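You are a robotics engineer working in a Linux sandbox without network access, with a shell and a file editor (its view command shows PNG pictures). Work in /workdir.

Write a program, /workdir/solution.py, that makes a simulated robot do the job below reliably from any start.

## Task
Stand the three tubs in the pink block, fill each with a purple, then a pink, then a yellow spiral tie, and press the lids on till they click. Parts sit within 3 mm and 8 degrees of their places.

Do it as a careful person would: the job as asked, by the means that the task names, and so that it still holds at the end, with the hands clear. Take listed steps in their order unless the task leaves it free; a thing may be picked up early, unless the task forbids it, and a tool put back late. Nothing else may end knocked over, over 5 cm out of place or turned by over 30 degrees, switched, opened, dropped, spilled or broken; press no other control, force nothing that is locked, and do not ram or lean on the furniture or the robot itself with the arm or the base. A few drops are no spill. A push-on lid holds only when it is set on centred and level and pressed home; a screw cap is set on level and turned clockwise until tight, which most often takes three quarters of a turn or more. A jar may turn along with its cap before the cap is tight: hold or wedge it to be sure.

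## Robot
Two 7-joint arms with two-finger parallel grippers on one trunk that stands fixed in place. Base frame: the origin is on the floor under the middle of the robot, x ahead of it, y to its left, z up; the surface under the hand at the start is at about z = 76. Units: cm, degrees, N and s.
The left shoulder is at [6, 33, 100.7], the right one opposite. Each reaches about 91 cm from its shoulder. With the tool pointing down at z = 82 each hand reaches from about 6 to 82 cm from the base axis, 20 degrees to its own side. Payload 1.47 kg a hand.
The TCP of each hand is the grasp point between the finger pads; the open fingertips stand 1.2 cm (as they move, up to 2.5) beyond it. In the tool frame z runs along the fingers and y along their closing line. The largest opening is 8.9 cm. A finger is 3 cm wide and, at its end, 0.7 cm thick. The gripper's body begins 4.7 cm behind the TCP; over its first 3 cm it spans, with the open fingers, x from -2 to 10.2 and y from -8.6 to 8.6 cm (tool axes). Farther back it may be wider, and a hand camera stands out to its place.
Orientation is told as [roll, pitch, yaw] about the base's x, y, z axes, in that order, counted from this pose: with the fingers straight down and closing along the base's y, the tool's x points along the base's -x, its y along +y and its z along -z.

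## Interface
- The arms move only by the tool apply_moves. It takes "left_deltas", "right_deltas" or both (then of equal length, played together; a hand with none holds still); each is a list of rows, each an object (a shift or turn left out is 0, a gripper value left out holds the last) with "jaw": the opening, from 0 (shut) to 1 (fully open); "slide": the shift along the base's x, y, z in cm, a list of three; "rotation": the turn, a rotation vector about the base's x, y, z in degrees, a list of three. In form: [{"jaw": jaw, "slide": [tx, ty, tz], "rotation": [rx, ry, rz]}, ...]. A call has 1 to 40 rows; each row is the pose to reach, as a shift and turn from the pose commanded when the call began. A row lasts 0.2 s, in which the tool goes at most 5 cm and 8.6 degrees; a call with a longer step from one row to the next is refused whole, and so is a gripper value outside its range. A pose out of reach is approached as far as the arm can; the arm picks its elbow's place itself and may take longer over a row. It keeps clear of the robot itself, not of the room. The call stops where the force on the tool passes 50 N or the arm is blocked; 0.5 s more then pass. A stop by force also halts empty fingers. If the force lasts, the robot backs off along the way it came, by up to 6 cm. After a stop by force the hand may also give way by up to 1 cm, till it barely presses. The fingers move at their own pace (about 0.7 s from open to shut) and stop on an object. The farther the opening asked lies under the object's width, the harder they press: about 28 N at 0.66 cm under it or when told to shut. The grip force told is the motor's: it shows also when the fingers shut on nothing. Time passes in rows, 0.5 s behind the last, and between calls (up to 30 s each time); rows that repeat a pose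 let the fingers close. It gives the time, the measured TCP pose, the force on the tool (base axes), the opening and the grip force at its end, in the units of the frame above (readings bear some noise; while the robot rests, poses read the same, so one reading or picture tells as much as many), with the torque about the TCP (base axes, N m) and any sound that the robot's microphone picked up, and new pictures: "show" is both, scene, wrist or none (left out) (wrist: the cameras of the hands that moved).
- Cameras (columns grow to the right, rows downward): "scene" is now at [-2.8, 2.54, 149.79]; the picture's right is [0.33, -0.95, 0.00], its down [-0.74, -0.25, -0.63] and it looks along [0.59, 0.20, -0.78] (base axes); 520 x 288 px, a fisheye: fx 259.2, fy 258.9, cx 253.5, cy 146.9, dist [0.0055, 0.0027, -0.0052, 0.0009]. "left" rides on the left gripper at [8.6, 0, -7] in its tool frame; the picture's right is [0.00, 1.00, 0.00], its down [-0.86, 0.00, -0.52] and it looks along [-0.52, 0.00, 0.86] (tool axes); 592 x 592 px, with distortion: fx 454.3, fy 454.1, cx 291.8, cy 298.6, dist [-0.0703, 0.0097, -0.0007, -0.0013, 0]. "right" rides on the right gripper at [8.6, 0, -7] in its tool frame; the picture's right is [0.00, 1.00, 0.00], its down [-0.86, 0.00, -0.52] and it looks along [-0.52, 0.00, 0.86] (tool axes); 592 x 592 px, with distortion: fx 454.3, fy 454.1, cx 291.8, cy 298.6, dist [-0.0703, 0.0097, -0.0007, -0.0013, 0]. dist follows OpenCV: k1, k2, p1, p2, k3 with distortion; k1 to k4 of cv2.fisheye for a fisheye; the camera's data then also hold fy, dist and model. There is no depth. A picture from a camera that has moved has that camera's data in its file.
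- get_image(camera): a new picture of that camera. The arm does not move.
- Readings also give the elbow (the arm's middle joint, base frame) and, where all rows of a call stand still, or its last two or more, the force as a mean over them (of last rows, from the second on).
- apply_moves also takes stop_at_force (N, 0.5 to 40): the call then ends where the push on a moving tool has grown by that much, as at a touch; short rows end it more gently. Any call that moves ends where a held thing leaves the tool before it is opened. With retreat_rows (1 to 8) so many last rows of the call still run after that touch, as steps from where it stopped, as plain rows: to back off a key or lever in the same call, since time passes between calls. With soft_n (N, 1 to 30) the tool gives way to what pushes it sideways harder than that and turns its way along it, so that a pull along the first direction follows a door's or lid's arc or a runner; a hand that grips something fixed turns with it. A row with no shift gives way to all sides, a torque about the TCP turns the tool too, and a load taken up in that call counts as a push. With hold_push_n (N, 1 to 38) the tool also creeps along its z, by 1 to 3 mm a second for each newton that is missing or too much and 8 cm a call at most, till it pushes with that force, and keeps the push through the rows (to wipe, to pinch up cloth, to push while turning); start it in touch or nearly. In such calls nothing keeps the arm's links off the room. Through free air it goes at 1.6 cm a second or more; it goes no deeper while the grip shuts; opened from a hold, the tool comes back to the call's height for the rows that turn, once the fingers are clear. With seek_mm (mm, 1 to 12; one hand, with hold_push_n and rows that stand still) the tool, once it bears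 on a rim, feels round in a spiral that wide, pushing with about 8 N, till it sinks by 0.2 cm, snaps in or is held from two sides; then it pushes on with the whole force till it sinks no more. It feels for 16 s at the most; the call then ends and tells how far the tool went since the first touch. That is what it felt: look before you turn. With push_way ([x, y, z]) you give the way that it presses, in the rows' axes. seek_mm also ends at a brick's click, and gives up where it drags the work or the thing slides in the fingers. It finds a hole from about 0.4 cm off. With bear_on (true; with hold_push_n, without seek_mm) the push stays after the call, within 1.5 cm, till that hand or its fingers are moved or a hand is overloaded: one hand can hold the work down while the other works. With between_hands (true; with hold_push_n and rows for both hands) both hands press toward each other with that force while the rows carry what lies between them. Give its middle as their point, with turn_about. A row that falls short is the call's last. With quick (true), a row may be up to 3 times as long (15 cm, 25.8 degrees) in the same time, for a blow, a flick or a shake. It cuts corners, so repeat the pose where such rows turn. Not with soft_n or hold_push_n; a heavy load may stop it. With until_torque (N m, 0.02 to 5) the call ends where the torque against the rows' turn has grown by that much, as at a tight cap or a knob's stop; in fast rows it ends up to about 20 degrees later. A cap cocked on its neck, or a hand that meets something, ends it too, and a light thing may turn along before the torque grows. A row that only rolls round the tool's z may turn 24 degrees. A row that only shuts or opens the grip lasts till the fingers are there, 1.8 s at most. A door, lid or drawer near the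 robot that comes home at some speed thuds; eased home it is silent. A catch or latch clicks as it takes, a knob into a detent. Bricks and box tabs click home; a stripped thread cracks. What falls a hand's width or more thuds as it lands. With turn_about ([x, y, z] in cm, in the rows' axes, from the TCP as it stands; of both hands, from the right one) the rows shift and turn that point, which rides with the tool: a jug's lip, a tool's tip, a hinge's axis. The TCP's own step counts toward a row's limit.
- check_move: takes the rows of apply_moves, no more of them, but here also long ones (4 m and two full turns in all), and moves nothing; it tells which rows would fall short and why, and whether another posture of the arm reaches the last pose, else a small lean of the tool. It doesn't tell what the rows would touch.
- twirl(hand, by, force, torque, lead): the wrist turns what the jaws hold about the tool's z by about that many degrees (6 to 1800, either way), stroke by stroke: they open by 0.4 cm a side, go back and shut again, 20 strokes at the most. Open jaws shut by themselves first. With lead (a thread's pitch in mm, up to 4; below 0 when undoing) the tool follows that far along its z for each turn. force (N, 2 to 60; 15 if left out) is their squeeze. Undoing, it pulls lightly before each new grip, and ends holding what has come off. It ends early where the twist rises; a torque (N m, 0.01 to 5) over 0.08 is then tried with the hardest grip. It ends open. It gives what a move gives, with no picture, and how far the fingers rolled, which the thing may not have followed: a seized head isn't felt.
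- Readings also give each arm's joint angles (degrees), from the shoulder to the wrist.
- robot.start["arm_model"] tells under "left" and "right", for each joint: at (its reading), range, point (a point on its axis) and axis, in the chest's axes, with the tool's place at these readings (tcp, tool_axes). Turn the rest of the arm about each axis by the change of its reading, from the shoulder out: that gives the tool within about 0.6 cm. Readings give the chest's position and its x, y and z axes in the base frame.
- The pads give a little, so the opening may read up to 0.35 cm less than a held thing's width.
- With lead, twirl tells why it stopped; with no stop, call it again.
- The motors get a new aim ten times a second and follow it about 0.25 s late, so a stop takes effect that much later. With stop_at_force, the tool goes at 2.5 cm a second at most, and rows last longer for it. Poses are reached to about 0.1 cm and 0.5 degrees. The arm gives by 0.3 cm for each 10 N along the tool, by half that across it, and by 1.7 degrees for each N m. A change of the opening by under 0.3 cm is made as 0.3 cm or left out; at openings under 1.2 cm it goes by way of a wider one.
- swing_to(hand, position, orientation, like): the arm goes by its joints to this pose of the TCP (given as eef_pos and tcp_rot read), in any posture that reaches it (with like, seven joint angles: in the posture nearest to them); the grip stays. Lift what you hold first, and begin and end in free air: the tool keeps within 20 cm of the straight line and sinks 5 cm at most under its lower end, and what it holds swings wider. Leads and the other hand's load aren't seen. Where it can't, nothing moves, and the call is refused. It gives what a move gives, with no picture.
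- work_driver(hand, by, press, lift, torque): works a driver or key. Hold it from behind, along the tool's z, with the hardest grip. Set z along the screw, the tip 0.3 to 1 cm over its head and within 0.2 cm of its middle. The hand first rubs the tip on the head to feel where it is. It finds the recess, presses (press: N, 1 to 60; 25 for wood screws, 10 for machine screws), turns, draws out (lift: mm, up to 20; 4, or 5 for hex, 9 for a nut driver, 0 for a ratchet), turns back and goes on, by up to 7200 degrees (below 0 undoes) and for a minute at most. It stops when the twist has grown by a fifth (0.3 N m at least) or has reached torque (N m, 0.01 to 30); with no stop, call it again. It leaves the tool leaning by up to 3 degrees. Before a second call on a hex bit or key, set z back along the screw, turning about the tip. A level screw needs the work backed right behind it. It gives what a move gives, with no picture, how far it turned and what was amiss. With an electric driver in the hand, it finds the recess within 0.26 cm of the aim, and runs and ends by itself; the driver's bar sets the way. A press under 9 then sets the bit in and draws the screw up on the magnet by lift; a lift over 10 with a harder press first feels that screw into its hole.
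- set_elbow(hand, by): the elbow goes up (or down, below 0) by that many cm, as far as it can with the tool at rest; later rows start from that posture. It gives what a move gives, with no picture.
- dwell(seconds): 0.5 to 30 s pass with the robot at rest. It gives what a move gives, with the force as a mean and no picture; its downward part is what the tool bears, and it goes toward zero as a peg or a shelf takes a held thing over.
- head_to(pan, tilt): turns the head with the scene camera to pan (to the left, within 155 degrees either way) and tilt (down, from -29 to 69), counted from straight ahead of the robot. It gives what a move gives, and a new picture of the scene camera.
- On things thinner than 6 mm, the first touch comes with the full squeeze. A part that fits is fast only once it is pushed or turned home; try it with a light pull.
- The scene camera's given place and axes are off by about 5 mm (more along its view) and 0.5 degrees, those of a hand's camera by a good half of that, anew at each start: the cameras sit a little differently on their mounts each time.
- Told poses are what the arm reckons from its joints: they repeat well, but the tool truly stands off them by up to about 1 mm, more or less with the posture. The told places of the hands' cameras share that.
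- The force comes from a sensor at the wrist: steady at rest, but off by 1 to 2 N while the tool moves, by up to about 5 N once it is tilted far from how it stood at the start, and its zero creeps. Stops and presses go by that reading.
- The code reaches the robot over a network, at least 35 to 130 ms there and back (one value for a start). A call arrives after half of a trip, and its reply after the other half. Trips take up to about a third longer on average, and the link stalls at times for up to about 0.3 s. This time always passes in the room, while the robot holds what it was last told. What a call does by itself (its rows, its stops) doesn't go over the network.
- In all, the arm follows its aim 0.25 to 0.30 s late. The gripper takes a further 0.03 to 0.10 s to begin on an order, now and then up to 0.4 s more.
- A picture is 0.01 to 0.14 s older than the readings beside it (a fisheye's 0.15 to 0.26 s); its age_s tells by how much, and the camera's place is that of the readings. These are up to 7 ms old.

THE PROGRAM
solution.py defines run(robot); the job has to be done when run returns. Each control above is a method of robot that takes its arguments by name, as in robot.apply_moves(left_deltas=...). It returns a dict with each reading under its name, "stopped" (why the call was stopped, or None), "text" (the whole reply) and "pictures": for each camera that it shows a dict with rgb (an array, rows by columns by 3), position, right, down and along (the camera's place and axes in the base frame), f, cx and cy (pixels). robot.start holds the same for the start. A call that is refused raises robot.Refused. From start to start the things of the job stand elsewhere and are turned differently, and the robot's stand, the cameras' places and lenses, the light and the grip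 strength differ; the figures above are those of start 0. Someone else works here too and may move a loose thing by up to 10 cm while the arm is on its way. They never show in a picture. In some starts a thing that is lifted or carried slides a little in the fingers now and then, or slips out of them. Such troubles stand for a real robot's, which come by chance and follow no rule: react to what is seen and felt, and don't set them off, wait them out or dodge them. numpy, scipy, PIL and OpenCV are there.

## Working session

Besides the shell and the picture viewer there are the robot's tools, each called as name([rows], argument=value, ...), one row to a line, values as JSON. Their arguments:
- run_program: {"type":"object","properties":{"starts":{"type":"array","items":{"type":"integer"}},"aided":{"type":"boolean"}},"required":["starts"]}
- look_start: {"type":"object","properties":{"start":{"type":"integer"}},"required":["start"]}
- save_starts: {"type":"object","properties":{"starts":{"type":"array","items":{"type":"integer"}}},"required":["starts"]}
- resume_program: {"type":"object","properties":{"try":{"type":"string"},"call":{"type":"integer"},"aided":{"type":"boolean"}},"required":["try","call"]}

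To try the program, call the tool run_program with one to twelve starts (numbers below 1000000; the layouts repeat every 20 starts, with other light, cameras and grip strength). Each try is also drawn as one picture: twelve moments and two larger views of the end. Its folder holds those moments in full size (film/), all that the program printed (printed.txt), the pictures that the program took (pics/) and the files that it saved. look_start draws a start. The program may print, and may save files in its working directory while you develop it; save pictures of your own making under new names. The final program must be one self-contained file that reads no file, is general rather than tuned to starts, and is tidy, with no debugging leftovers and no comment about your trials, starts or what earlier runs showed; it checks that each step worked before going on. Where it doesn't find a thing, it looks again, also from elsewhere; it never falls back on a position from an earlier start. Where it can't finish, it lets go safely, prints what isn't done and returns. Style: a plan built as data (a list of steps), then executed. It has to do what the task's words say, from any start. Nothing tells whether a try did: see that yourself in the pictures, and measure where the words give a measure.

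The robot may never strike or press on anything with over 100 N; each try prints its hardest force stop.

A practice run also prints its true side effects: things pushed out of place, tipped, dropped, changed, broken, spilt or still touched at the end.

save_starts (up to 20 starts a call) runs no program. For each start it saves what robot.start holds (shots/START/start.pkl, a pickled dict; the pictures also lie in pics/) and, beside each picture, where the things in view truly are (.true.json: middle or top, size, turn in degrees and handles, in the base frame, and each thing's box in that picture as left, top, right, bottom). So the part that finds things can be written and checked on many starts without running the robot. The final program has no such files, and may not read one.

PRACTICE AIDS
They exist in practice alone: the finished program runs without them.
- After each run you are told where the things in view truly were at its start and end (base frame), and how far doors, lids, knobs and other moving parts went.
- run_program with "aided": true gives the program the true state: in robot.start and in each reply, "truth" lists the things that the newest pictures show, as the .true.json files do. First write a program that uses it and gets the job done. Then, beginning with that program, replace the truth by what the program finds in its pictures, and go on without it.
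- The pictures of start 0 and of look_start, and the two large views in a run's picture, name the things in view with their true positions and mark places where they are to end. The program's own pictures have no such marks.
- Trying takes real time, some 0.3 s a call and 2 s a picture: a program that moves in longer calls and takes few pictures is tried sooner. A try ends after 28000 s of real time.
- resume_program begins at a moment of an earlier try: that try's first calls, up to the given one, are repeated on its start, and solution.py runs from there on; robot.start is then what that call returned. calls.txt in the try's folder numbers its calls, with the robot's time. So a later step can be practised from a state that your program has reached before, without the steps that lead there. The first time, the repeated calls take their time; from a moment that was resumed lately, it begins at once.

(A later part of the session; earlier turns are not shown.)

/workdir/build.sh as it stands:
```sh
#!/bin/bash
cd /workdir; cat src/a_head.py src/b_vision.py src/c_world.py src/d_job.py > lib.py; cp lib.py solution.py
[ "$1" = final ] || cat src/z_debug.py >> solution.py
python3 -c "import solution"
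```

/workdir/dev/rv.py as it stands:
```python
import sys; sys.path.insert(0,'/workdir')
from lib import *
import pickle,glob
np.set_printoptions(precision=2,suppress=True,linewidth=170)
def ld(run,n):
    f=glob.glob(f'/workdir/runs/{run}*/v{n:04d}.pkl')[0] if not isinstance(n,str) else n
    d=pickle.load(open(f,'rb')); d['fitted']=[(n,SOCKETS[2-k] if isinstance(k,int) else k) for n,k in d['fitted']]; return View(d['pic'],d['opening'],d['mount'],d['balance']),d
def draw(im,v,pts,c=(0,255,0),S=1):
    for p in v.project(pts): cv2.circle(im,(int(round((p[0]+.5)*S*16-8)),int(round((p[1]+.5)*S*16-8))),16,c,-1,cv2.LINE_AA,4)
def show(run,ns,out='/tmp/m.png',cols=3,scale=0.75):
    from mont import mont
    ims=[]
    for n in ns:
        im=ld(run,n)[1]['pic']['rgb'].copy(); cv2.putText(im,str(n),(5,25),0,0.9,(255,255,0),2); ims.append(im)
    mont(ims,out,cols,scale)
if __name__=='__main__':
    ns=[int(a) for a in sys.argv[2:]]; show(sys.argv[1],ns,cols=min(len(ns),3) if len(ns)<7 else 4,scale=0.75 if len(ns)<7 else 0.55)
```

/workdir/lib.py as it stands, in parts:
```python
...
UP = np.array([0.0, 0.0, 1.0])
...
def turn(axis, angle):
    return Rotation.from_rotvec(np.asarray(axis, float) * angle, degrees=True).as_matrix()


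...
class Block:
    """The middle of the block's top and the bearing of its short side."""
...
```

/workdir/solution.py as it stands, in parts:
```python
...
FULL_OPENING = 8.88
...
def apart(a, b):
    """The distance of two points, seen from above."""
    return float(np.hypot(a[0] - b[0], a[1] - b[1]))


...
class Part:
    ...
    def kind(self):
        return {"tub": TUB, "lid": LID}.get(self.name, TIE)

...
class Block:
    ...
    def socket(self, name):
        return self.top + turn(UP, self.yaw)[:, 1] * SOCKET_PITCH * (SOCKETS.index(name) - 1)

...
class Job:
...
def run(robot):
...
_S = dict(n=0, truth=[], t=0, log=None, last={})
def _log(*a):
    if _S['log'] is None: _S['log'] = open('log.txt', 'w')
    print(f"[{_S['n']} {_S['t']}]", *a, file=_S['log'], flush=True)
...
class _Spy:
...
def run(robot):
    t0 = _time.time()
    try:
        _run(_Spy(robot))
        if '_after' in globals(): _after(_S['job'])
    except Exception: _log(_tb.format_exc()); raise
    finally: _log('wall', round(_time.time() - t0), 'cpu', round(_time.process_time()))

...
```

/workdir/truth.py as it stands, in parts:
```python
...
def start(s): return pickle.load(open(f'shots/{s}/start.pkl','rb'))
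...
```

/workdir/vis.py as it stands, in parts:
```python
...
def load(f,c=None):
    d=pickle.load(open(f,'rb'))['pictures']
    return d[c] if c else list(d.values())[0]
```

```bash
cd /workdir && cat dev/slides.py; python3 dev/slides.py '013*'; grep -c "gather" runs/013*/log.txt; grep -h "push ->" runs/013*/log.txt | awk '{print $NF}' | tr '\n' ' '
```

```text
import sys; sys.path.insert(0,'/workdir/dev')
from rv import *
TN = {'tub': 'tie tub', 'lid': 'tub lid', 'tie': 'spiral hair tie'}
def held_truth(v,d):
    L=Part(**d['load']); c=v.from_tool(L.centre)
    T=[t for t in d['truth'] if t['name']==TN.get(L.name,TN['tie'])]
    if not T: return L,None
    t=min(T,key=lambda t:np.linalg.norm(t['centre']-c)); return L,t
if __name__=='__main__':
  for r in sorted(glob.glob(f'/workdir/runs/{sys.argv[1]}*')):
    for f in sorted(glob.glob(r+'/v*.pkl')):
        v,d=ld('',f)
        if not d['load']: continue
        L,t=held_truth(v,d)
        if t is None: print(f,'none'); continue
        loc=(t['centre']-v.tcp)@v.tool
        nom={'tub':2.26,'lid':1.78}.get(L.name,2.06)
        if abs(loc[0])>0.25 or abs(loc[2]-nom)>0.15 or t['tilt']>1: print(f[14:],L.name,loc-[0,0,nom],t['tilt'],d['opening'])
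013_start112/v0118.pkl purple [0.65 0.01 0.05] 0 3.73
013_start112/v0120.pkl purple [0.64 0.05 0.01] 0 3.73
013_start112/v0184.pkl yellow [-0.42  0.07  0.  ] 0 3.7
013_start112/v0186.pkl yellow [-0.42  0.06  0.03] 0 3.7
013_start112/v0200.pkl yellow [0.25 0.06 0.06] 0 3.73
013_start124/v0115.pkl purple [0.54 0.03 0.1 ] 0 3.69
013_start124/v0117.pkl purple [0.56 0.06 0.07] 0 3.69
013_start124/v0201.pkl yellow [-0.36  0.03  0.03] 0 3.72
013_start124/v0203.pkl yellow [-0.42  0.08  0.02] 0 3.72
013_start127/v0120.pkl purple [ 0.45  0.02 -0.  ] 0 3.72
013_start127/v0122.pkl purple [0.48 0.01 0.01] 0 3.72
013_start127/v0124.pkl purple [ 0.44 -0.01  0.01] 0 3.72
013_start127/v0158.pkl pink [-0.52 -0.02  0.02] 0 3.72
013_start127/v0160.pkl pink [-0.57 -0.04  0.03] 0 3.72
013_start127/v0193.pkl yellow [-0.51 -0.09  0.04] 0 3.64
013_start127/v0195.pkl yellow [-0.56 -0.02  0.04] 0 3.64
013_start127/v0302.pkl lid [-0.17 -0.05 -0.18] 0 5.49
013_start15/v0207.pkl yellow [-0.51 -0.04 -0.01] 0 3.72
013_start15/v0209.pkl yellow [-0.5   0.02  0.05] 0 3.72
013_start15/v0297.pkl lid [-0.04 -0.04 -0.2 ] 0 5.4
013_start16/v0114.pkl purple [0.36 0.02 0.01] 0 3.61
013_start16/v0116.pkl purple [0.42 0.03 0.06] 0 3.61
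013_start16/v0288.pkl lid [-0.26 -0.02  0.  ] 0 5.43
013_start16/v0290.pkl lid [-0.25 -0.04  0.01] 0 5.43
013_start16/v0315.pkl lid [-0.25 -0.03 -0.17] 0 5.47
013_start17/v0154.pkl pink [-0.5   0.02 -0.06] 0 3.64
013_start17/v0156.pkl pink [-0.49  0.06 -0.06] 0 3.64
013_start17/v0171.pkl pink [0.51 0.   0.06] 0 3.67
013_start17/v0173.pkl pink [ 0.5   0.06 -0.  ] 0 3.67
013_start17/v0187.pkl yellow [-0.55 -0.02 -0.04] 0 3.67
013_start17/v0189.pkl yellow [-0.53  0.06 -0.02] 0 3.67
013_start17/v0266.pkl lid [ 0.08  0.01 -0.18] 0 5.44
013_start18/v0061.pkl tub [0.41 0.02 0.04] 0 4.67
013_start18/v0063.pkl tub [ 0.38  0.06 -0.02] 0 4.67
013_start18/v0112.pkl purple [0.4  0.01 0.02] 0 3.72
013_start18/v0114.pkl purple [ 0.4   0.02 -0.02] 0 3.72
013_start18/v0213.pkl yellow [-0.55  0.06  0.05] 0 3.72
013_start18/v0215.pkl yellow [-0.56  0.01 -0.01] 0 3.72
013_start18/v0217.pkl yellow [-0.55  0.07  0.02] 0 3.72
013_start18/v0309.pkl lid [-0.29  0.01 -0.06] 0 5.47
013_start19/v0122.pkl purple [-0.54  0.01  0.02] 0 3.61
013_start19/v0124.pkl purple [-0.59  0.08 -0.01] 0 3.61
013_start19/v0230.pkl yellow [-0.52  0.   -0.05] 1 3.73
013_start19/v0232.pkl yellow [-0.53  0.01  0.03] 1 3.73
013_start19/v0302.pkl lid [ 0.1   0.03 -0.2 ] 1 5.47
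runs/013_start112/log.txt:0
runs/013_start124/log.txt:0
runs/013_start127/log.txt:0
runs/013_start15/log.txt:0
runs/013_start16/log.txt:0
runs/013_start17/log.txt:0
runs/013_start18/log.txt:0
runs/013_start19/log.txt:0
0.16 -0.00 0.14 0.02 0.15 0.04 0.13 0.13 0.14 0.01 0.20 0.07 0.10 -0.02 0.11 0.12 0.17 0.19 0.13 0.13 0.16 0.05 0.17 0.03 0.10 -0.03 0.14 0.01 0.19 0.06 0.15 0.01 0.15 0.16 0.19 0.07 0.13 0.13 0.15 0.14 0.16 -0.01 0.15 0.11 0.18 0.01 0.21 0.10 
```

```bash
cd /workdir && cat > dev/x_drop.py <<'EOF'

# dev only: lets the load go at a random row of its carry, as a slip would
_D = dict(load=None, left=None, seen=set(), rng=None, step=None)
_P = dict(tub=1.0, lid=1.0, tie=0.7)
_pi = Job.put_in
def _pi2(self, name, socket):
    _D['step'] = (name, socket); return _pi(self, name, socket)
Job.put_in = _pi2
_ga = _Spy.__getattr__
def _ga2(s, name):
    f = _ga(s, name)
    if name != 'apply_moves': return f
    def g(**k):
        if _D['rng'] is None: _D['rng'] = np.random.default_rng(int(abs(s.start['left_eef_pos'][0] * 100 + s.start['pictures']['left']['rgb'].mean() * 1000)))
        arm = _S['job'].arm; key = arm.side + '_deltas'
        if not arm.load or key not in k: return f(**k)
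        if _D['load'] is not arm.load:
            _D['load'] = arm.load; _D['left'] = None
            if _D['step'] not in _D['seen'] and _D['rng'].random() < _P.get(arm.load.name, _P['tie']):
                goal = _S['job'].scene.block.socket(_D['step'][1])
                _D['left'] = _D['rng'].uniform(3, 1.05 * apart(goal, arm.aim) + 7)
            _D['seen'].add(_D['step'])
        if _D['left'] is None: return f(**k)
        rows = k[key]; pts = np.array([[0, 0, 0]] + [r['slide'] for r in rows]); run = np.cumsum(np.linalg.norm(np.diff(pts, axis=0), axis=1))
        if run[-1] < _D['left']:
            _D['left'] -= run[-1]; return f(**k)
        i = int(np.argmax(run >= _D['left'])); _D['left'] = None
        rows = [dict(r) for r in (rows + rows[-1:] * 3)[:i + 4]]
        for r in rows[i + 1:]: r['jaw'] = (2 * arm.load.kind.radius + 0.9) / FULL_OPENING
        f(**{key: rows})
        r = dict(f(**{key: [{'jaw': arm.load.kind.grip / FULL_OPENING}]}))
        r['stopped'] = 'the held thing left the tool (dev)'
        _log('DROP', arm.load.name, _D['step'])
        return r
    return g
_Spy.__getattr__ = _ga2
_print = print
def print(*a, **k):
    if 'file' in k or 'slipped out' not in str(a[0]): _print(*a, **k)
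EOF
./build.sh && cat dev/x_drop.py >> solution.py && python3 -c "import solution"
```

```text
(no output)
```

run_program(starts=[200,201,202,203,204,205], aided=true)

```text
start 200: the program ran to its end; ended at 824 s after 539 calls; force stops 0; side effects: none; picture: runs/014_start200/film.png
truly, at the start (base frame, cm): counter display block middle [59.4, 19.1, 77.0], turned -92.0 degrees; tie tub middle [47.0, 29.5, 77.8], turned 99.0 degrees; spiral hair tie middle [50.4, 50.9, 76.9], turned 92.0 degrees; spiral hair tie middle [53.3, -6.6, 76.9], turned 116.0 degrees; spiral hair tie middle [49.0, 61.8, 76.9], turned 126.0 degrees; tie tub middle [50.6, 18.9, 77.8], turned -98.0 degrees; spiral hair tie middle [44.4, -13.1, 76.9], turned 139.0 degrees; spiral hair tie middle [43.7, 52.1, 76.9], turned 149.0 degrees; spiral hair tie middle [55.4, -13.1, 76.9], turned 173.0 degrees; tie tub middle [48.9, 11.6, 77.8], turned -90.0 degrees; spiral hair tie middle [53.7, 56.8, 76.9], turned 172.0 degrees; spiral hair tie middle [49.9, -17.1, 76.9], turned -164.0 degrees; spiral hair tie middle [46.5, -6.6, 76.9], turned -147.0 degrees; tub lid middle [37.4, 38.6, 76.6], turned 0.0 degrees; tub lid middle [34.2, 20.7, 76.6], turned -170.0 degrees; tub lid middle [35.5, 7.9, 76.6], turned -168.0 degrees
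truly, at the end (base frame, cm): 
stand a tub in the middle socket: it is no longer where it was seen
stand a tub in the left socket: none is in sight
stand a tub in the left socket: none is in sight
stand a tub in the left socket: none is in sight
stand a tub in the left socket: none is in sight
stand a tub in the left socket: none is in sight
stand a tub in the left socket: none is in sight
put a purple tie in the right tub: the fingers met something
put a purple tie in the right tub: it is no longer where it was seen
put a purple tie in the right tub: the fingers met something
put a purple tie in the right tub: the fingers met something
put a yellow tie in the middle tub: the fingers met something
put a yellow tie in the middle tub: the fingers met something
put a yellow tie in the middle tub: the fingers met something
put a yellow tie in the middle tub: the fingers met something
put a yellow tie in the middle tub: the fingers met something
put a yellow tie in the middle tub: the fingers met something
Not done: stand a tub in the left socket; put a purple tie in the left tub; put a pink tie in the left tub; put a yellow tie in the middle tub; put a yellow tie in the left tub; set a lid on the middle tub; press the middle lid home; set a lid on the left tub; press the left lid home

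start 201: the program ran to its end; ended at 743 s after 495 calls; force stops 0; side effects: none; picture: runs/014_start201/film.png
truly, at the start (base frame, cm): counter display block middle [55.7, 14.2, 77.0], turned -88.0 degrees; tie tub middle [40.5, 28.8, 77.8], turned 19.0 degrees; spiral hair tie middle [48.3, 40.0, 76.9], turned 91.0 degrees; spiral hair tie middle [47.2, -8.3, 76.9], turned 104.0 degrees; spiral hair tie middle [47.1, 51.0, 76.9], turned 125.0 degrees; tie tub middle [45.1, 15.3, 77.8], turned -45.0 degrees; spiral hair tie middle [37.1, -12.7, 76.9], turned 127.0 degrees; spiral hair tie middle [41.6, 41.5, 76.9], turned 148.0 degrees; spiral hair tie middle [47.9, -15.1, 76.9], turned 161.0 degrees; tie tub middle [71.8, -12.3, 77.8], turned 10.0 degrees; spiral hair tie middle [51.7, 46.0, 76.9], turned 171.0 degrees; spiral hair tie middle [41.7, -17.8, 76.9], turned -176.0 degrees; spiral hair tie middle [40.5, -6.8, 76.9], turned -159.0 degrees; tub lid middle [31.0, 27.4, 76.6], turned -69.0 degrees; tub lid middle [30.8, 13.8, 76.6], turned 75.0 degrees; tub lid middle [34.7, 5.7, 76.6], turned -85.0 degrees
truly, at the end (base frame, cm): counter display block middle [55.7, 14.1, 77.0], turned -88.0 degrees; tie tub middle [55.7, 14.1, 78.4], turned -37.0 degrees; spiral hair tie middle [55.6, 14.2, 77.5], turned -21.0 degrees; spiral hair tie middle [47.1, 51.0, 76.9], turned 125.0 degrees; tie tub middle [56.0, 6.4, 78.4], turned -44.0 degrees; tie tub middle [44.4, -11.9, 78.2], turned -4.0 degrees; spiral hair tie middle [40.5, -7.1, 76.9], turned -160.0 degrees; tub lid middle [31.0, 27.4, 76.6], turned -69.0 degrees; tub lid middle [30.8, 13.8, 76.6], turned 75.0 degrees; tub lid middle [56.0, 6.4, 80.0], turned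 -127.0 degrees; spiral hair tie middle [40.9, 48.2, 76.9], turned 91.0 degrees; first spiral tie basin middle [45.9, 45.3, 79.0], turned -89.0 degrees
stand a tub in the right socket: it is no longer where it was seen
stand a tub in the middle socket: it is no longer where it was seen
stand a tub in the left socket: it is no longer where it was seen
stand a tub in the left socket: none is in sight
stand a tub in the left socket: none is in sight
stand a tub in the left socket: it is no longer where it was seen
stand a tub in the left socket: none is in sight
stand a tub in the left socket: none is in sight
put a pink tie in the middle tub: the fingers met something
put a pink tie in the middle tub: the fingers met something
put a pink tie in the middle tub: the fingers met something
put a pink tie in the middle tub: the fingers met something
put a pink tie in the middle tub: the fingers met something
put a pink tie in the middle tub: the fingers met something
put a yellow tie in the right tub: the fingers met something
put a yellow tie in the right tub: the fingers met something
put a yellow tie in the right tub: the fingers met something
Not done: stand a tub in the left socket; put a purple tie in the left tub; put a pink tie in the middle tub; put a pink tie in the left tub; put a yellow tie in the middle tub; put a yellow tie in the left tub; set a lid on the middle tub; press the middle lid home; set a lid on the left tub; press the left lid home

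start 202: the program ran to its end; ended at 629 s after 418 calls; force stops 0; side effects: none; picture: runs/014_start202/film.png
truly, at the start (base frame, cm): counter display block middle [55.1, 15.0, 77.0], turned -98.0 degrees; tie tub middle [41.9, 27.2, 77.8], turned 104.0 degrees; spiral hair tie middle [46.7, 41.3, 76.9], turned 80.0 degrees; spiral hair tie middle [53.3, -8.4, 76.9], turned 113.0 degrees; tie tub middle [43.1, 18.9, 77.8], turned -70.0 degrees; spiral hair tie middle [44.1, -14.4, 76.9], turned 136.0 degrees; spiral hair tie middle [55.1, -15.0, 76.9], turned 170.0 degrees; tie tub middle [43.1, 7.0, 77.8], turned 121.0 degrees; spiral hair tie middle [51.2, 46.4, 76.9], turned 160.0 degrees; spiral hair tie middle [49.4, -18.7, 76.9], turned -167.0 degrees; spiral hair tie middle [46.5, -8.1, 76.9], turned -150.0 degrees; tub lid middle [32.5, 24.8, 76.6], turned -134.0 degrees; tub lid middle [32.7, 15.2, 76.6], turned 82.0 degrees; tub lid middle [31.4, 6.2, 76.6], turned -67.0 degrees; second spiral tie basin middle [49.7, -12.9, 79.0], turned -84.0 degrees; first spiral tie basin middle [45.4, 46.9, 79.0], turned -100.0 degrees
truly, at the end (base frame, cm): counter display block middle [55.1, 15.0, 77.0], turned -98.0 degrees; tie tub middle [56.0, 22.7, 79.0], turned 82.0 degrees; spiral hair tie middle [55.1, 15.0, 77.5], turned -24.0 degrees; spiral hair tie middle [41.8, 19.2, 76.5], turned 80.0 degrees; tie tub middle [55.1, 15.0, 78.4], turned -69.0 degrees; tie tub middle [53.9, 7.1, 78.4], turned 121.0 degrees; spiral hair tie middle [51.2, 46.4, 76.9], turned 160.0 degrees; spiral hair tie middle [45.5, 18.7, 76.5], turned -152.0 degrees; tub lid middle [32.5, 24.8, 76.6], turned -134.0 degrees; tub lid middle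 [32.7, 15.2, 76.6], turned 82.0 degrees; tub lid middle [53.9, 7.1, 80.0], turned -60.0 degrees; spiral hair tie middle [41.0, 50.7, 76.9], turned 80.0 degrees; first spiral tie basin middle [45.4, 46.9, 79.0], turned -100.0 degrees
stand a tub in the left socket: none is in sight
stand a tub in the left socket: none is in sight
stand a tub in the left socket: none is in sight
stand a tub in the left socket: none is in sight
stand a tub in the left socket: none is in sight
put a pink tie in the middle tub: the fingers met something
put a pink tie in the middle tub: the fingers met something
put a pink tie in the middle tub: the fingers met something
put a pink tie in the middle tub: the fingers met something
put a pink tie in the middle tub: it sits askew in the fingers
put a yellow tie in the right tub: it is no longer where it was seen
Not done: stand a tub in the left socket; put a purple tie in the left tub; put a pink tie in the middle tub; put a pink tie in the left tub; put a yellow tie in the middle tub; put a yellow tie in the left tub; set a lid on the middle tub; press the middle lid home; set a lid on the left tub; press the left lid home

start 203: the program ran to its end; ended at 157 s after 141 calls; force stops 0; side effects: none; picture: runs/014_start203/film.png
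truly, at the start (base frame, cm): counter display block middle [52.6, 17.2, 77.0], turned -90.0 degrees; tie tub middle [40.9, 23.6, 77.8], turned -121.0 degrees; spiral hair tie middle [40.5, 43.1, 76.9], turned 73.0 degrees; spiral hair tie middle [51.7, -13.7, 76.9], turned 108.0 degrees; tie tub middle [38.5, 13.7, 77.8], turned -149.0 degrees; spiral hair tie middle [41.9, -18.9, 76.9], turned 131.0 degrees; spiral hair tie middle [52.9, -20.5, 76.9], turned 165.0 degrees; tie tub middle [38.5, 0.1, 77.8], turned -143.0 degrees; spiral hair tie middle [45.6, 47.6, 76.9], turned 153.0 degrees; spiral hair tie middle [46.8, -23.6, 76.9], turned -172.0 degrees; spiral hair tie middle [45.0, -12.8, 76.9], turned -155.0 degrees; tub lid middle [31.9, 27.3, 76.6], turned 108.0 degrees; tub lid middle [27.9, 15.4, 76.6], turned 163.0 degrees; tub lid middle [27.9, 3.8, 76.6], turned 63.0 degrees; second spiral tie basin middle [47.7, -17.9, 79.0], turned -89.0 degrees; leaflet middle [71.8, 17.8, 89.3], turned -81.0 degrees
truly, at the end (base frame, cm): counter display block middle [52.6, 17.2, 77.0], turned -90.0 degrees; tie tub middle [40.9, 23.6, 77.8], turned -121.0 degrees; spiral hair tie middle [51.7, -13.7, 76.9], turned 108.0 degrees; tie tub middle [38.5, 13.7, 77.8], turned -149.0 degrees; spiral hair tie middle [41.9, -18.9, 76.9], turned 131.0 degrees; spiral hair tie middle [52.9, -20.5, 76.9], turned 165.0 degrees; tie tub middle [49.4, 9.3, 79.8], turned -135.0 degrees; spiral hair tie middle [46.8, -23.6, 76.9], turned -172.0 degrees; spiral hair tie middle [45.0, -12.8, 76.9], turned -155.0 degrees; tub lid middle [31.9, 27.3, 76.6], turned 108.0 degrees; tub lid middle [27.9, 15.4, 76.6], turned 163.0 degrees; tub lid middle [27.9, 3.8, 76.6],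 turned 63.0 degrees; first spiral tie basin middle [39.9, 48.9, 79.0], turned -107.0 degrees
stand a tub in the right socket: it is no longer where it was seen
stand a tub in the right socket: it is no longer where it was seen
stand a tub in the right socket: it is no longer where it was seen
stand a tub in the right socket: it is no longer where it was seen
stand a tub in the right socket: it is no longer where it was seen
stand a tub in the middle socket: it is no longer where it was seen
stand a tub in the middle socket: it is no longer where it was seen
stand a tub in the middle socket: it is no longer where it was seen
stand a tub in the middle socket: it is no longer where it was seen
stand a tub in the middle socket: it is no longer where it was seen
stand a tub in the middle socket: it is no longer where it was seen
stand a tub in the left socket: it is no longer where it was seen
stand a tub in the left socket: it is no longer where it was seen
stand a tub in the left socket: it is no longer where it was seen
stand a tub in the left socket: it is no longer where it was seen
stand a tub in the left socket: it is no longer where it was seen
stand a tub in the left socket: it is no longer where it was seen
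Not done: stand a tub in the right socket; stand a tub in the middle socket; stand a tub in the left socket; put a purple tie in the right tub; put a purple tie in the middle tub; put a purple tie in the left tub; put a pink tie in the right tub; put a pink tie in the middle tub; put a pink tie in the left tub; put a yellow tie in the right tub; put a yellow tie in the middle tub; put a yellow tie in the left tub; set a lid on the right tub; press the right lid home; set a lid on the middle tub; press the middle lid home; set a lid on the left tub; press the left lid home

start 204: the program ran to its end; ended at 865 s after 567 calls; force stops 0; side effects: none; picture: runs/014_start204/film.png
truly, at the start (base frame, cm): counter display block middle [54.8, 19.6, 77.0], turned -91.0 degrees; tie tub middle [45.1, 25.3, 77.8], turned 125.0 degrees; spiral hair tie middle [48.1, 42.4, 76.9], turned 88.0 degrees; spiral hair tie middle [49.1, -7.2, 76.9], turned 98.0 degrees; spiral hair tie middle [47.5, 53.4, 76.9], turned 122.0 degrees; tie tub middle [34.1, 14.3, 77.8], turned -64.0 degrees; spiral hair tie middle [38.6, -10.6, 76.9], turned 121.0 degrees; spiral hair tie middle [41.5, 44.1, 76.9], turned 145.0 degrees; spiral hair tie middle [49.2, -14.0, 76.9], turned 155.0 degrees; tie tub middle [42.6, 15.8, 77.8], turned 81.0 degrees; spiral hair tie middle [51.8, 48.1, 76.9], turned 168.0 degrees; spiral hair tie middle [42.7, -16.1, 76.9], turned 178.0 degrees; spiral hair tie middle [42.6, -5.1, 76.9], turned -165.0 degrees; tub lid middle [35.8, 25.3, 76.6], turned -54.0 degrees; tub lid middle [26.3, 35.0, 76.6], turned 178.0 degrees; tub lid middle [25.7, 14.7, 76.6], turned 9.0 degrees
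truly, at the end (base frame, cm): counter display block middle [74.2, 17.7, 77.0], turned -92.0 degrees; tie tub middle [74.4, 25.5, 78.4], turned 145.0 degrees; spiral hair tie middle [48.1, 42.4, 76.9], turned 88.0 degrees; spiral hair tie middle [50.2, -6.4, 76.9], turned 100.0 degrees; spiral hair tie middle [47.5, 53.4, 76.9], turned 122.0 degrees; tie tub middle [74.0, 9.8, 78.4], turned -82.0 degrees; tie tub middle [74.3, 17.7, 78.4], turned 88.0 degrees; spiral hair tie middle [51.8, 48.1, 76.9], turned 168.0 degrees; spiral hair tie middle [44.1, -5.1, 76.9], turned -165.0 degrees; tub lid middle [74.4, 25.5, 80.0], turned -45.0 degrees; tub lid middle [26.3, 35.0, 76.6], turned 178.0 degrees; tub lid middle [66.4, 25.9, 76.6], turned 17.0 degrees; spiral hair tie middle [41.2, 51.0, 76.9], turned 88.0 degrees; first spiral tie basin middle [46.0, 47.8, 79.0], turned -92.0 degrees
stand a tub in the middle socket: the block is no longer where it was seen
stand a tub in the middle socket: it sits askew in the fingers
stand a tub in the middle socket: the block is no longer where it was seen
stand a tub in the middle socket: the block is no longer where it was seen
stand a tub in the middle socket: it is out of reach
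put a purple tie in the right tub: it is out of reach
put a purple tie in the right tub: it is out of reach
put a purple tie in the right tub: it is out of reach
put a purple tie in the right tub: it is out of reach
put a purple tie in the right tub: it is out of reach
put a purple tie in the right tub: it is out of reach
put a yellow tie in the left tub: the fingers met something
put a yellow tie in the left tub: the fingers met something
put a yellow tie in the left tub: the fingers met something
put a yellow tie in the left tub: the fingers met something
Not done: stand a tub in the middle socket; put a purple tie in the right tub; put a purple tie in the middle tub; put a pink tie in the right tub; put a pink tie in the middle tub; put a yellow tie in the right tub; put a yellow tie in the middle tub; set a lid on the right tub; press the right lid home; set a lid on the middle tub; press the middle lid home

start 205: the program ran to its end; ended at 764 s after 478 calls; force stops 0; side effects: none; picture: runs/014_start205/film.png
truly, at the start (base frame, cm): counter display block middle [50.9, 15.1, 77.0], turned -91.0 degrees; tie tub middle [40.8, 29.3, 77.8], turned -92.0 degrees; spiral hair tie middle [38.9, 42.9, 76.9], turned 101.0 degrees; spiral hair tie middle [45.8, -12.4, 76.9], turned 104.0 degrees; spiral hair tie middle [35.9, 53.6, 76.9], turned 135.0 degrees; tie tub middle [38.0, 18.3, 77.8], turned -44.0 degrees; spiral hair tie middle [35.7, -16.8, 76.9], turned 127.0 degrees; spiral hair tie middle [32.1, 43.2, 76.9], turned 158.0 degrees; spiral hair tie middle [46.5, -19.1, 76.9], turned 161.0 degrees; tie tub middle [36.5, 7.5, 77.8], turned -36.0 degrees; spiral hair tie middle [41.3, 49.3, 76.9], turned -179.0 degrees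; spiral hair tie middle [40.2, -21.9, 76.9], turned -176.0 degrees; spiral hair tie middle [39.1, -10.9, 76.9], turned -159.0 degrees; tub lid middle [25.4, 27.3, 76.6], turned -66.0 degrees; tub lid middle [29.3, 18.3, 76.6], turned 2.0 degrees; tub lid middle [27.0, 4.4, 76.6], turned 112.0 degrees
truly, at the end (base frame, cm): counter display block middle [50.8, 15.1, 77.0], turned -92.0 degrees; tie tub middle [47.4, 22.9, 79.8], turned -152.0 degrees; spiral hair tie middle [50.2, 7.3, 79.6], turned -20.0 degrees; spiral hair tie middle [45.8, -12.4, 76.9], turned 104.0 degrees; spiral hair tie middle [35.9, 53.6, 76.9], turned 135.0 degrees; tie tub middle [50.7, 15.1, 78.4], turned -41.0 degrees; spiral hair tie middle [50.8, 7.4, 78.8], turned 59.0 degrees; spiral hair tie middle [32.1, 43.2, 76.9], turned 158.0 degrees; spiral hair tie middle [46.5, -19.1, 76.9], turned 161.0 degrees; tie tub middle [50.5, 7.3, 78.4], turned -36.0 degrees; spiral hair tie middle [50.2, 7.4, 80.6], turned 139.0 degrees; spiral hair tie middle [40.2, -21.9, 76.9], turned -176.0 degrees; spiral hair tie middle [50.3, 7.3, 77.5], turned -142.0 degrees; tub lid middle [25.4, 27.3, 76.6], turned -66.0 degrees; tub lid middle [29.3, 18.3, 76.6], turned 2.0 degrees; tub lid middle [27.0, 4.4, 76.6], turned 112.0 degrees
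stand a tub in the left socket: it is no longer where it was seen
stand a tub in the left socket: it is no longer where it was seen
stand a tub in the left socket: it is no longer where it was seen
stand a tub in the left socket: it is no longer where it was seen
stand a tub in the left socket: it is no longer where it was seen
put a purple tie in the right tub: the fingers met something
put a purple tie in the right tub: it does not sit in its place
put a purple tie in the right tub: it does not sit in its place
put a purple tie in the right tub: it does not sit in its place
put a purple tie in the right tub: none is in sight
put a purple tie in the middle tub: none is in sight
put a purple tie in the middle tub: none is in sight
put a purple tie in the middle tub: none is in sight
put a purple tie in the middle tub: none is in sight
put a purple tie in the middle tub: none is in sight
put a purple tie in the middle tub: none is in sight
Not done: stand a tub in the left socket; put a purple tie in the right tub; put a purple tie in the middle tub; put a purple tie in the left tub; put a pink tie in the right tub; put a pink tie in the middle tub; put a pink tie in the left tub; put a yellow tie in the right tub; put a yellow tie in the middle tub; put a yellow tie in the left tub; set a lid on the right tub; press the right lid home; set a lid on the middle tub; press the middle lid home; set a lid on the left tub; press the left lid home
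```

```bash
cd /workdir && cat dev/rv.py && cat > dev/drops.py <<'EOF'
import sys,re; sys.path.insert(0,'/workdir/dev')
from rv import *
TN = {'tub': 'tie tub', 'lid': 'tub lid', 'tie': 'spiral hair tie'}
for r in sorted(glob.glob(f'/workdir/runs/{sys.argv[1]}*')):
    print(r[14:])
    L=open(r+'/log.txt').read().splitlines()
    for i,l in enumerate(L):
        m=re.match(r'\[(\d+) .*DROP (\w+) (.*)',l)
        if not m: continue
        n=next(int(re.match(r'\[(\d+)',x).group(1)) for x in L[i:] if ' pic ' in x)
        v,d=ld('',f'{r}/v{n:04d}.pkl')
        T=[t for t in d['truth'] if t['name']==TN.get(m.group(2),TN['tie'])]
        T=sorted(T,key=lambda t:apart(t['centre'],v.tcp))[:1]
        near=[(t['name'].split()[-1],round(apart(t['centre'],T[0]['centre']),1)) for t in d['truth'] if T and t is not T[0] and apart(t['centre'],T[0]['centre'])<(14 if 'basin' in t['name'] else 5.5)]
        b=Block(**d['block']); loc=[(np.array(t['centre'])-b.top)@turn(UP,b.yaw) for t in T]
        print('  ',n,m.group(3),v.tcp[:2].round(0),[(t['centre'],t['tilt']) for t in T],'blk',[x[:2].round(1).tolist() for x in loc if abs(x[0])<8 and abs(x[1])<16],near)
EOF
python3 dev/drops.py 014
```

```text
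import sys; sys.path.insert(0,'/workdir')
from lib import *
import pickle,glob
np.set_printoptions(precision=2,suppress=True,linewidth=170)
def ld(run,n):
    f=glob.glob(f'/workdir/runs/{run}*/v{n:04d}.pkl')[0] if not isinstance(n,str) else n
    d=pickle.load(open(f,'rb')); d['fitted']=[(n,SOCKETS[2-k] if isinstance(k,int) else k) for n,k in d['fitted']]; return View(d['pic'],d['opening'],d['mount'],d['balance']),d
def draw(im,v,pts,c=(0,255,0),S=1):
    for p in v.project(pts): cv2.circle(im,(int(round((p[0]+.5)*S*16-8)),int(round((p[1]+.5)*S*16-8))),16,c,-1,cv2.LINE_AA,4)
def show(run,ns,out='/tmp/m.png',cols=3,scale=0.75):
    from mont import mont
    ims=[]
    for n in ns:
        im=ld(run,n)[1]['pic']['rgb'].copy(); cv2.putText(im,str(n),(5,25),0,0.9,(255,255,0),2); ims.append(im)
    mont(ims,out,cols,scale)
if __name__=='__main__':
    ns=[int(a) for a in sys.argv[2:]]; show(sys.argv[1],ns,cols=min(len(ns),3) if len(ns)<7 else 4,scale=0.75 if len(ns)<7 else 0.55)
014_start200
   34 ('tub', 'right') [59. 11.] [([59.1, 11.3, 78.4], 0)] blk [[0.0, -7.9]] []
   50 ('tub', 'middle') [59. 19.] [([59.1, 11.3, 78.4], 0)] blk [[0.0, -7.9]] []
   258 ('purple', 'right') [49.  6.] [([46.4, -6.3, 76.9], 0)] blk [] [('basin', 5.8)]
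   324 ('purple', 'middle') [51. 40.] [([50.2, 50.1, 76.9], 180)] blk [] []
   353 ('pink', 'right') [50. -7.] [([53.5, -6.2, 76.9], 0)] blk [] [('basin', 6.1)]
   391 ('pink', 'middle') [51. 19.] [([51.6, 13.6, 76.5], 0)] blk [[-7.5, -5.8]] []
   422 ('yellow', 'right') [52.  9.] [([52.5, 12.3, 76.5], 180)] blk [[-6.6, -7.0]] [('tub', 3.5)]
   493 ('lid', 'right') [48. 11.] [] blk [] []
014_start201
   43 ('tub', 'right') [48. -4.] [([48.7, -12.1, 78.7], 16)] blk [] [('tie', 4.1), ('tie', 3.1)]
   130 ('tub', 'middle') [47. 14.] [([43.7, 19.0, 77.8], 0)] blk [] []
   300 ('purple', 'right') [40. -7.] [([40.5, -6.8, 76.9], 0)] blk [] [('basin', 5.9)]
   331 ('purple', 'middle') [47. 14.] [([47.6, 13.8, 76.5], 0)] blk [[-8.0, -0.1]] []
   465 ('lid', 'right') [48.  6.] [([42.7, 6.0, 76.6], 0)] blk [] []
014_start202
   31 ('tub', 'right') [46.  9.] [([45.8, 8.6, 77.8], 0)] blk [[-8.0, -7.9]] []
   65 ('tub', 'middle') [55. 15.] [([55.1, 15.0, 78.4], 0)] blk [[0.0, -0.0]] [('block', 0.0)]
   83 ('tub', 'left') [56. 23.] [([56.3, 22.7, 79.0], 20)] blk [[0.2, 7.8]] []
   213 ('purple', 'right') [46.  9.] [([45.3, 5.4, 76.5], 0)] blk [[-8.0, -11.0]] []
   246 ('purple', 'middle') [47. 16.] [([47.2, 15.8, 76.5], 0)] blk [[-7.8, -0.3]] []
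   276 ('pink', 'right') [48. -5.] [([46.5, -8.1, 76.9], 0)] blk [] [('basin', 5.8)]
   308 ('pink', 'middle') [45.  3.] [([54.0, 7.3, 78.4], 0)] blk [[0.1, -7.8]] [('tie', 0.1), ('tub', 0.1)]
   405 ('lid', 'right') [54.  7.] [([53.9, 7.3, 80.1], 0)] blk [[0.1, -7.8]] [('tie', 0.2), ('tie', 0.1), ('tub', 0.0), ('tie', 0.1)]
014_start203
   32 ('tub', 'right') [52. 10.] [([49.4, 9.3, 79.8], 0)] blk [[-3.2, -8.0]] []
014_start204
   31 ('tub', 'right') [46. 12.] [([42.7, 15.9, 77.8], 0)] blk [] [('tub', 4.8)]
   62 ('tub', 'middle') [55. 20.] [([54.8, 19.6, 79.0], 20)] blk [[0.1, -0.0]] [('block', 0.0)]
   281 ('tub', 'left') [65. 23.] [([60.3, 13.0, 77.8], 0)] blk [] []
   425 ('purple', 'left') [66. 26.] [([62.7, 19.5, 76.5], 0)] blk [] []
   470 ('yellow', 'left') [54. -2.] [([48.9, -6.8, 76.9], 0)] blk [] [('tie', 3.9)]
   539 ('lid', 'left') [66. 26.] [([66.4, 25.9, 76.6], 0)] blk [[-8.0, 7.9]] []
014_start205
   64 ('tub', 'left') [51. 23.] [([47.4, 22.9, 79.8], 0)] blk [[-3.7, 7.8]] []
   117 ('purple', 'right') [40. -2.] [([39.1, -10.9, 76.9], 0)] blk [] [('tie', 2.0)]
```

```bash
cd /workdir && awk '/put_in \( tub middle\)/{f=1} /put_in \( tub left\)/{f=0} f' runs/014_start204/log.txt | sed 's/ q \[[^]]*\]//' | grep -v " pic " | cut -c1-200 | head -70
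```

```text
[48 72.0] >> put_in ( tub middle)
[48 72.0] choose -> <tub [42.71 15.93 77.8 ] s0.56 t0.0 err[0.01 0.03 0.  ] ttilt 0>
[49 72.0]    check every row is in reach
[49 72.0] >> pick ( <tub [42.71 15.93 77.8 ] s0.56 t0.0 err[0.01 0.03 0.  ] ttilt 0> [42.71 15.93 80.06  0.    0.   -2.94])
[50 75.0]    mv l 4 [42.74, 15.99, 88.06] [0.0, 0.0, -3.0] F [0.1, -0.1, -0.1] o 6.0 0.0  
[51 75.0] note_parts -> (<tub [42.69 15.88 77.8 ] s0.67 t0.0 err[-0.01 -0.02  0.  ] ttilt 0> <tub [45.12 25.29 77.8 ] s0.57 t0.0 err[ 0.02 -0.01  0.  ] ttilt 0>)
[51 75.0] find_again -> <tub [42.69 15.88 77.8 ] s0.67 t0.0 err[-0.01 -0.02  0.  ] ttilt 0>
[52 79.0]    mv l 13 [42.8, 15.89, 82.9] [0.0, 0.0, -3.0] F [0.0, -0.2, -0.2] o 6.0 0.0  
[53 79.0] note_parts -> (<tub [42.73 15.9  77.8 ] s0.61 t0.0 err[0.03 0.   0.  ] ttilt 0>)
[53 79.0] find_again -> <tub [42.73 15.9  77.8 ] s0.61 t0.0 err[0.03 0.   0.  ] ttilt 0>
[54 81.7]    mv l 8 [42.84, 15.9, 80.1] [0.1, 0.0, -3.0] F [-0.1, -0.2, 0.1] o 6.0 0.0  
[55 83.1]    mv l 2 [42.84, 15.9, 80.1] [0.1, 0.0, -3.0] F [0.0, -0.2, 0.1] o 4.67 11.6  
[56 84.9]    mv l 2 [42.75, 15.89, 81.56] [0.1, 0.0, -3.0] F [0.1, -0.3, -0.2] o 4.67 12.2  
[56 84.9] >> line_up ( middle 78.20)
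[57 86.8]    mv l 6 [46.73, 19.86, 83.62] [0.1, 0.1, -1.6] F [0.2, -0.1, -0.4] o 4.67 11.5  
[58 88.8]    mv l 6 [54.78, 19.7, 83.55] [0.1, 0.3, -1.6] F [0.1, -0.3, -0.2] o 5.6 0.1  
[59 89.8]    mv l 1 [54.78, 19.7, 83.55] [0.1, 0.3, -1.6] F [0.2, -0.4, -0.3] o 4.2 0.1  
[59 89.8] DROP tub ('tub', 'middle')
[59 89.8] !! line_up it slipped out of the fingers
[59 89.8] !! put_in it slipped out of the fingers
[59 89.8] >> recover ()
[60 91.0]    mv l 3 [54.71, 19.68, 87.98] [0.1, 0.3, -1.6] F [0.1, 0.0, -0.1] o 4.2 0.0  
[61 92.8]    mv l 3 [54.72, 19.67, 96.01] [0.1, 0.0, -1.6] F [0.0, 0.0, 0.0] o 8.88 0.1  
[62 92.8] note_block -> <block [54.68 19.65 78.05] -1.5 s0.36>
[62 92.8] note_parts -> ()
[62 92.8] >> put_in ( tub middle)
[63 95.7]    mv l 7 [54.63, 19.63, 87.23] [0.1, 0.0, -1.6] F [0.3, -0.3, 0.0] o 8.88 0.2  
[64 95.7] note_block -> <block [54.72 19.62 78.03] -1.5 s0.43>
[64 95.7] inspect -> None
[64 95.7] >> gather ( <tub [54.72 19.62 78.43] s1.00 t0.0 err[-0.08  0.02 -0.57] ttilt 20>)
[65 99.6]    mv l 14 [54.7, 19.59, 86.54] [0.0, -0.2, 88.5] F [0.3, 0.0, -0.3] o 8.88 0.0  
[66 102.8]    mv l 13 [54.73, 19.6, 81.55] [0.0, -0.2, 88.4] F [0.3, -0.1, -0.1] o 8.88 0.0  
[67 104.8]    mv l 2 [54.74, 19.6, 81.59] [0.0, -0.2, 88.4] F [0.0, 0.0, 0.2] o 5.12 7.9  
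[68 106.2]    mv l 2 [54.74, 19.6, 81.5] [0.0, -0.2, 88.4] F [0.0, -0.3, -0.3] o 8.84 0.1  
[69 107.6]    mv l 4 [54.7, 19.61, 86.47] [0.0, -0.2, 88.4] F [0.0, -0.2, -0.5] o 8.84 0.1  
[70 111.0]    mv l 14 [54.69, 19.57, 86.47] [0.0, -0.3, -1.7] F [0.3, -0.1, -0.2] o 7.36 0.0  
[71 114.2]    mv l 13 [54.68, 19.59, 81.47] [0.0, -0.3, -1.6] F [0.1, -0.2, -0.2] o 7.36 0.0  
[72 115.4]    mv l 2 [54.67, 19.58, 81.47] [0.0, -0.3, -1.6] F [0.1, -0.1, -0.1] o 4.84 0.1  
[73 116.7]    mv l 2 [54.67, 19.58, 81.47] [0.0, -0.3, -1.6] F [0.1, -0.1, -0.1] o 7.36 0.0  
[74 118.1]    mv l 4 [54.67, 19.6, 86.53] [0.0, -0.3, -1.6] F [0.0, 0.1, -0.3] o 7.36 0.1  
[75 119.1]    mv l 2 [54.68, 19.58, 87.2] [0.0, -0.3, -1.6] F [0.3, -0.1, -0.2] o 7.36 0.0  
[76 119.1] note_block -> <block [54.71 19.64 78.05] -1.4 s0.40>
[76 119.1] inspect -> None
[77 121.2]    mv l 5 [54.7, 19.58, 85.2] [0.0, -0.3, -1.6] F [0.1, -0.2, -0.1] o 3.96 0.0  
[78 124.2]    mv l 17 [54.72, 19.6, 83.43] [0.1, -0.3, -1.6] F [0.1, 0.4, 0.8] o 3.96 0.4 stopped in row 12 (left hand): the force on the tool changed by as much as was asked; the  
[79 125.2]    mv l 2 [54.69, 19.62, 85.16] [0.0, -0.3, -1.6] F [0.0, -0.1, -0.2] o 3.96 0.0  
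[80 126.4]    mv l 2 [54.69, 19.62, 85.16] [0.0, -0.3, -1.6] F [0.0, -0.1, -0.2] o 5.96 0.0  
[80 126.4] push -> 0.78
[81 127.8]    mv l 4 [54.67, 19.62, 87.18] [0.0, 0.1, -1.6] F [0.3, 0.0, -0.4] o 5.96 0.1  
[82 127.8] note_block -> <block [54.72 19.63 78.02] -1.4 s0.43>
[82 127.8] inspect -> None
[82 127.8] >> survey ()
[83 131.7]    mv l 10 [32.05, 51.98, 111.95] [-0.2, 0.2, 55.0] F [-0.2, 0.0, -0.2] o 5.96 0.0  
[84 132.5]    mv r 1 [31.99, -50.01, 111.99] [0.0, 0.0, -55.0] F [0.3, -0.3, -0.3] o 8.88 0.0  
[85 133.8]    mv r 0 [32.01, -50.02, 111.99] [0.0, 0.0, -55.0] F [-0.6, -0.4, 0.0] o 8.88 0.1  
[86 137.0]    mv r 9 [50.01, -21.08, 103.01] [0.1, 0.0, -20.1] F [0.1, 0.2, -0.5] o 8.88 0.1  
[88 139.6]    mv r 6 [28.06, -20.99, 106.98] [0.1, 0.1, -20.0] F [-0.5, 0.0, -0.2] o 8.88 0.0  
[90 141.8]    mv r 7 [32.0, -50.01, 111.98] [0.0, 0.0, -55.0] F [0.3, 0.5, -0.7] o 8.88 0.0  
[91 143.0]    mv l 3 [34.01, 55.0, 106.99] [-0.2, 0.3, 60.2] F [0.1, -0.3, 0.1] o 8.84 0.0  
[93 145.4]    mv l 5 [50.91, 49.08, 103.01] [-0.3, 0.2, 45.1] F [0.2, -0.1, -0.4] o 8.84 0.1  
[95 148.3]    mv l 7 [44.01, 24.99, 106.02] [-0.2, 0.1, 20.0] F [-0.2, -0.1, -0.5] o 8.84 0.0  
[97 150.0]    mv l 5 [26.0, 23.05, 104.98] [-0.2, 0.0, 20.1] F [0.4, -0.3, -0.5] o 8.84 0.1  
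[98 150.0] spot_card -> ([65.85 22.95 76.  ] -12.51)
[98 150.0] note_block -> <block [54.59 19.57 77.97] -1.5 s0.40>
[98 150.0] note_parts -> (<yellow [42.84 -4.89 76.88] s0.37 t0.0 err[ 0.24  0.21 -0.02] ttilt 0> <lid [25.6  14.58 76.62] s0.91 t0.0 err[-0.1  -0.12  0.03] ttilt 0> <lid [35.71 25.21 76.62] s0.86 t0.0
[98 150.0] choose -> <tub [45.02 25.21 77.8 ] s0.46 t0.0 err[-0.08 -0.09  0.  ] ttilt 0>
[99 150.0]    check every row is in reach
[99 150.0] >> pick ( <tub [45.02 25.21 77.8 ] s0.46 t0.0 err[-0.08 -0.09  0.  ] ttilt 0> [45.02 25.21 80.06  0.    0.    2.69])
[100 159.1]    mv l 7 [45.01, 25.25, 88.08] [-0.1, 0.3, 3.0] F [0.2, -0.2, -0.2] o 5.96 0.1  
[101 159.1] note_parts -> (<tub [45.08 25.24 77.8 ] s0.64 t0.0 err[-0.02 -0.06  0.  ] ttilt 0>)
```

```bash
cd /workdir && grep -E "note_block|!!|>> (put_in|line_up|set_down|recover)" runs/014_start204/log.txt | sed -n 18,80p | cut -c1-110; python3 - <<'EOF'
import sys; sys.path.insert(0,'/workdir/dev')
from rv import *
last=None
for f in sorted(glob.glob('/workdir/runs/014_start204/v*.pkl')):
    d=pickle.load(open(f,'rb'))
    for t in d['truth']:
        if 'block' in t['name'] and t['centre']!=last: print(f[-9:],t['centre'],t['turn'] if 'turn' in t else t); last=t['centre']
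EOF
```

```text
[62 92.8] note_block -> <block [54.68 19.65 78.05] -1.5 s0.36>
[62 92.8] >> put_in ( tub middle)
[64 95.7] note_block -> <block [54.72 19.62 78.03] -1.5 s0.43>
[76 119.1] note_block -> <block [54.71 19.64 78.05] -1.4 s0.40>
[82 127.8] note_block -> <block [54.72 19.63 78.02] -1.4 s0.43>
[98 150.0] note_block -> <block [54.59 19.57 77.97] -1.5 s0.40>
[106 168.4] >> line_up ( middle 78.20)
[109 171.1] note_block -> <block [58.69 19.51 78.03] -2.8 s0.22>
[111 175.4] note_block -> None
[111 175.4] !! line_up the block is no longer where it was seen
[111 175.4] !! put_in the block is no longer where it was seen
[111 175.4] >> recover ()
[114 178.9] note_block -> <block [62.85 19.21 78.06] -10.5 s0.37>
[114 178.9] >> set_down ()
[119 188.6] >> put_in ( tub middle)
[133 205.9] note_block -> <block [62.7  19.2  77.98] -10.5 s0.40>
[141 226.1] >> line_up ( middle 78.20)
[144 229.0] !! line_up it sits askew in the fingers
[144 229.0] !! put_in it sits askew in the fingers
[144 229.0] >> recover ()
[147 232.3] note_block -> <block [66.45 18.51 78.04] -7.3 s0.36>
[147 232.3] >> set_down ()
[152 241.4] >> put_in ( tub middle)
[168 260.3] note_block -> <block [66.32 18.46 77.99] -7.4 s0.35>
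[176 281.3] >> line_up ( middle 78.20)
[179 284.2] note_block -> None
[179 284.2] !! line_up the block is no longer where it was seen
[179 284.2] !! put_in the block is no longer where it was seen
[179 284.2] >> recover ()
[182 287.6] note_block -> <block [70.12 18.   78.01] -4.6 s0.36>
[182 287.6] >> set_down ()
[187 297.3] >> put_in ( tub middle)
[201 315.4] note_block -> <block [70.08 17.93 78.01] -4.5 s0.46>
[209 333.2] >> line_up ( middle 78.20)
[212 336.5] note_block -> None
[212 336.5] !! line_up the block is no longer where it was seen
[212 336.5] !! put_in the block is no longer where it was seen
[212 336.5] >> recover ()
[215 339.8] note_block -> <block [74.06 17.69 78.06] -2.0 s0.36>
[215 339.8] >> set_down ()
[220 349.3] >> put_in ( tub middle)
[236 371.5] note_block -> <block [73.83 17.68 77.98] -2.1 s0.52>
[244 391.3] >> set_down ()
[249 398.8] !! put_in it is out of reach
[249 398.8] >> recover ()
[252 401.1] note_block -> <block [74.04 17.69 78.02] -2.1 s0.41>
[252 401.1] >> put_in ( tub left)
[268 425.5] note_block -> <block [73.92 17.65 77.96] -2.1 s0.50>
[276 446.0] >> line_up ( left 78.20)
[278 448.7] !! line_up it slipped out of the fingers
[278 448.7] !! put_in it slipped out of the fingers
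[278 448.7] >> recover ()
[281 451.3] note_block -> <block [74.08 17.68 78.02] -2.1 s0.54>
[281 451.3] >> put_in ( tub left)
[295 469.9] note_block -> <block [73.98 17.65 78.01] -2.0 s0.42>
[303 488.8] >> line_up ( left 78.20)
[306 492.1] note_block -> <block [74.15 17.68 78.02] -2.1 s0.20>
[308 495.0] note_block -> <block [74.18 17.67 78.02] -2.1 s0.16>
[312 502.7] note_block -> <block [74.11 17.69 78.02] -2.0 s0.33>
[312 502.7] >> put_in ( purple right)
[323 519.6] >> set_down ()
[328 529.0] !! put_in it is out of reach
[328 529.0] >> recover ()
v0005.pkl [54.8, 19.6, 77.0] {'name': 'counter display block', 'centre': [54.8, 19.6, 77.0], 'size': [24.4, 8.4, 2.0], 'yaw': -91.0, 'tilt': 0, 'foot_top_z': [76.0, 78.0]}
v0109.pkl [58.7, 19.5, 77.0] {'name': 'counter display block', 'centre': [58.7, 19.5, 77.0], 'size': [24.4, 8.4, 2.0], 'yaw': -93.0, 'tilt': 0, 'foot_top_z': [76.0, 78.0]}
v0111.pkl [62.9, 19.2, 77.0] {'name': 'counter display block', 'centre': [62.9, 19.2, 77.0], 'size': [24.4, 8.4, 2.0], 'yaw': -100.0, 'tilt': 0, 'foot_top_z': [76.0, 78.0]}
v0144.pkl [66.5, 18.5, 77.0] {'name': 'counter display block', 'centre': [66.5, 18.5, 77.0], 'size': [24.4, 8.4, 2.0], 'yaw': -97.0, 'tilt': 0, 'foot_top_z': [76.0, 78.0]}
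v0179.pkl [70.3, 18.0, 77.0] {'name': 'counter display block', 'centre': [70.3, 18.0, 77.0], 'size': [24.4, 8.4, 2.0], 'yaw': -95.0, 'tilt': 0, 'foot_top_z': [76.0, 78.0]}
v0212.pkl [74.2, 17.7, 77.0] {'name': 'counter display block', 'centre': [74.2, 17.7, 77.0], 'size': [24.4, 8.4, 2.0], 'yaw': -92.0, 'tilt': 0, 'foot_top_z': [76.0, 78.0]}
```

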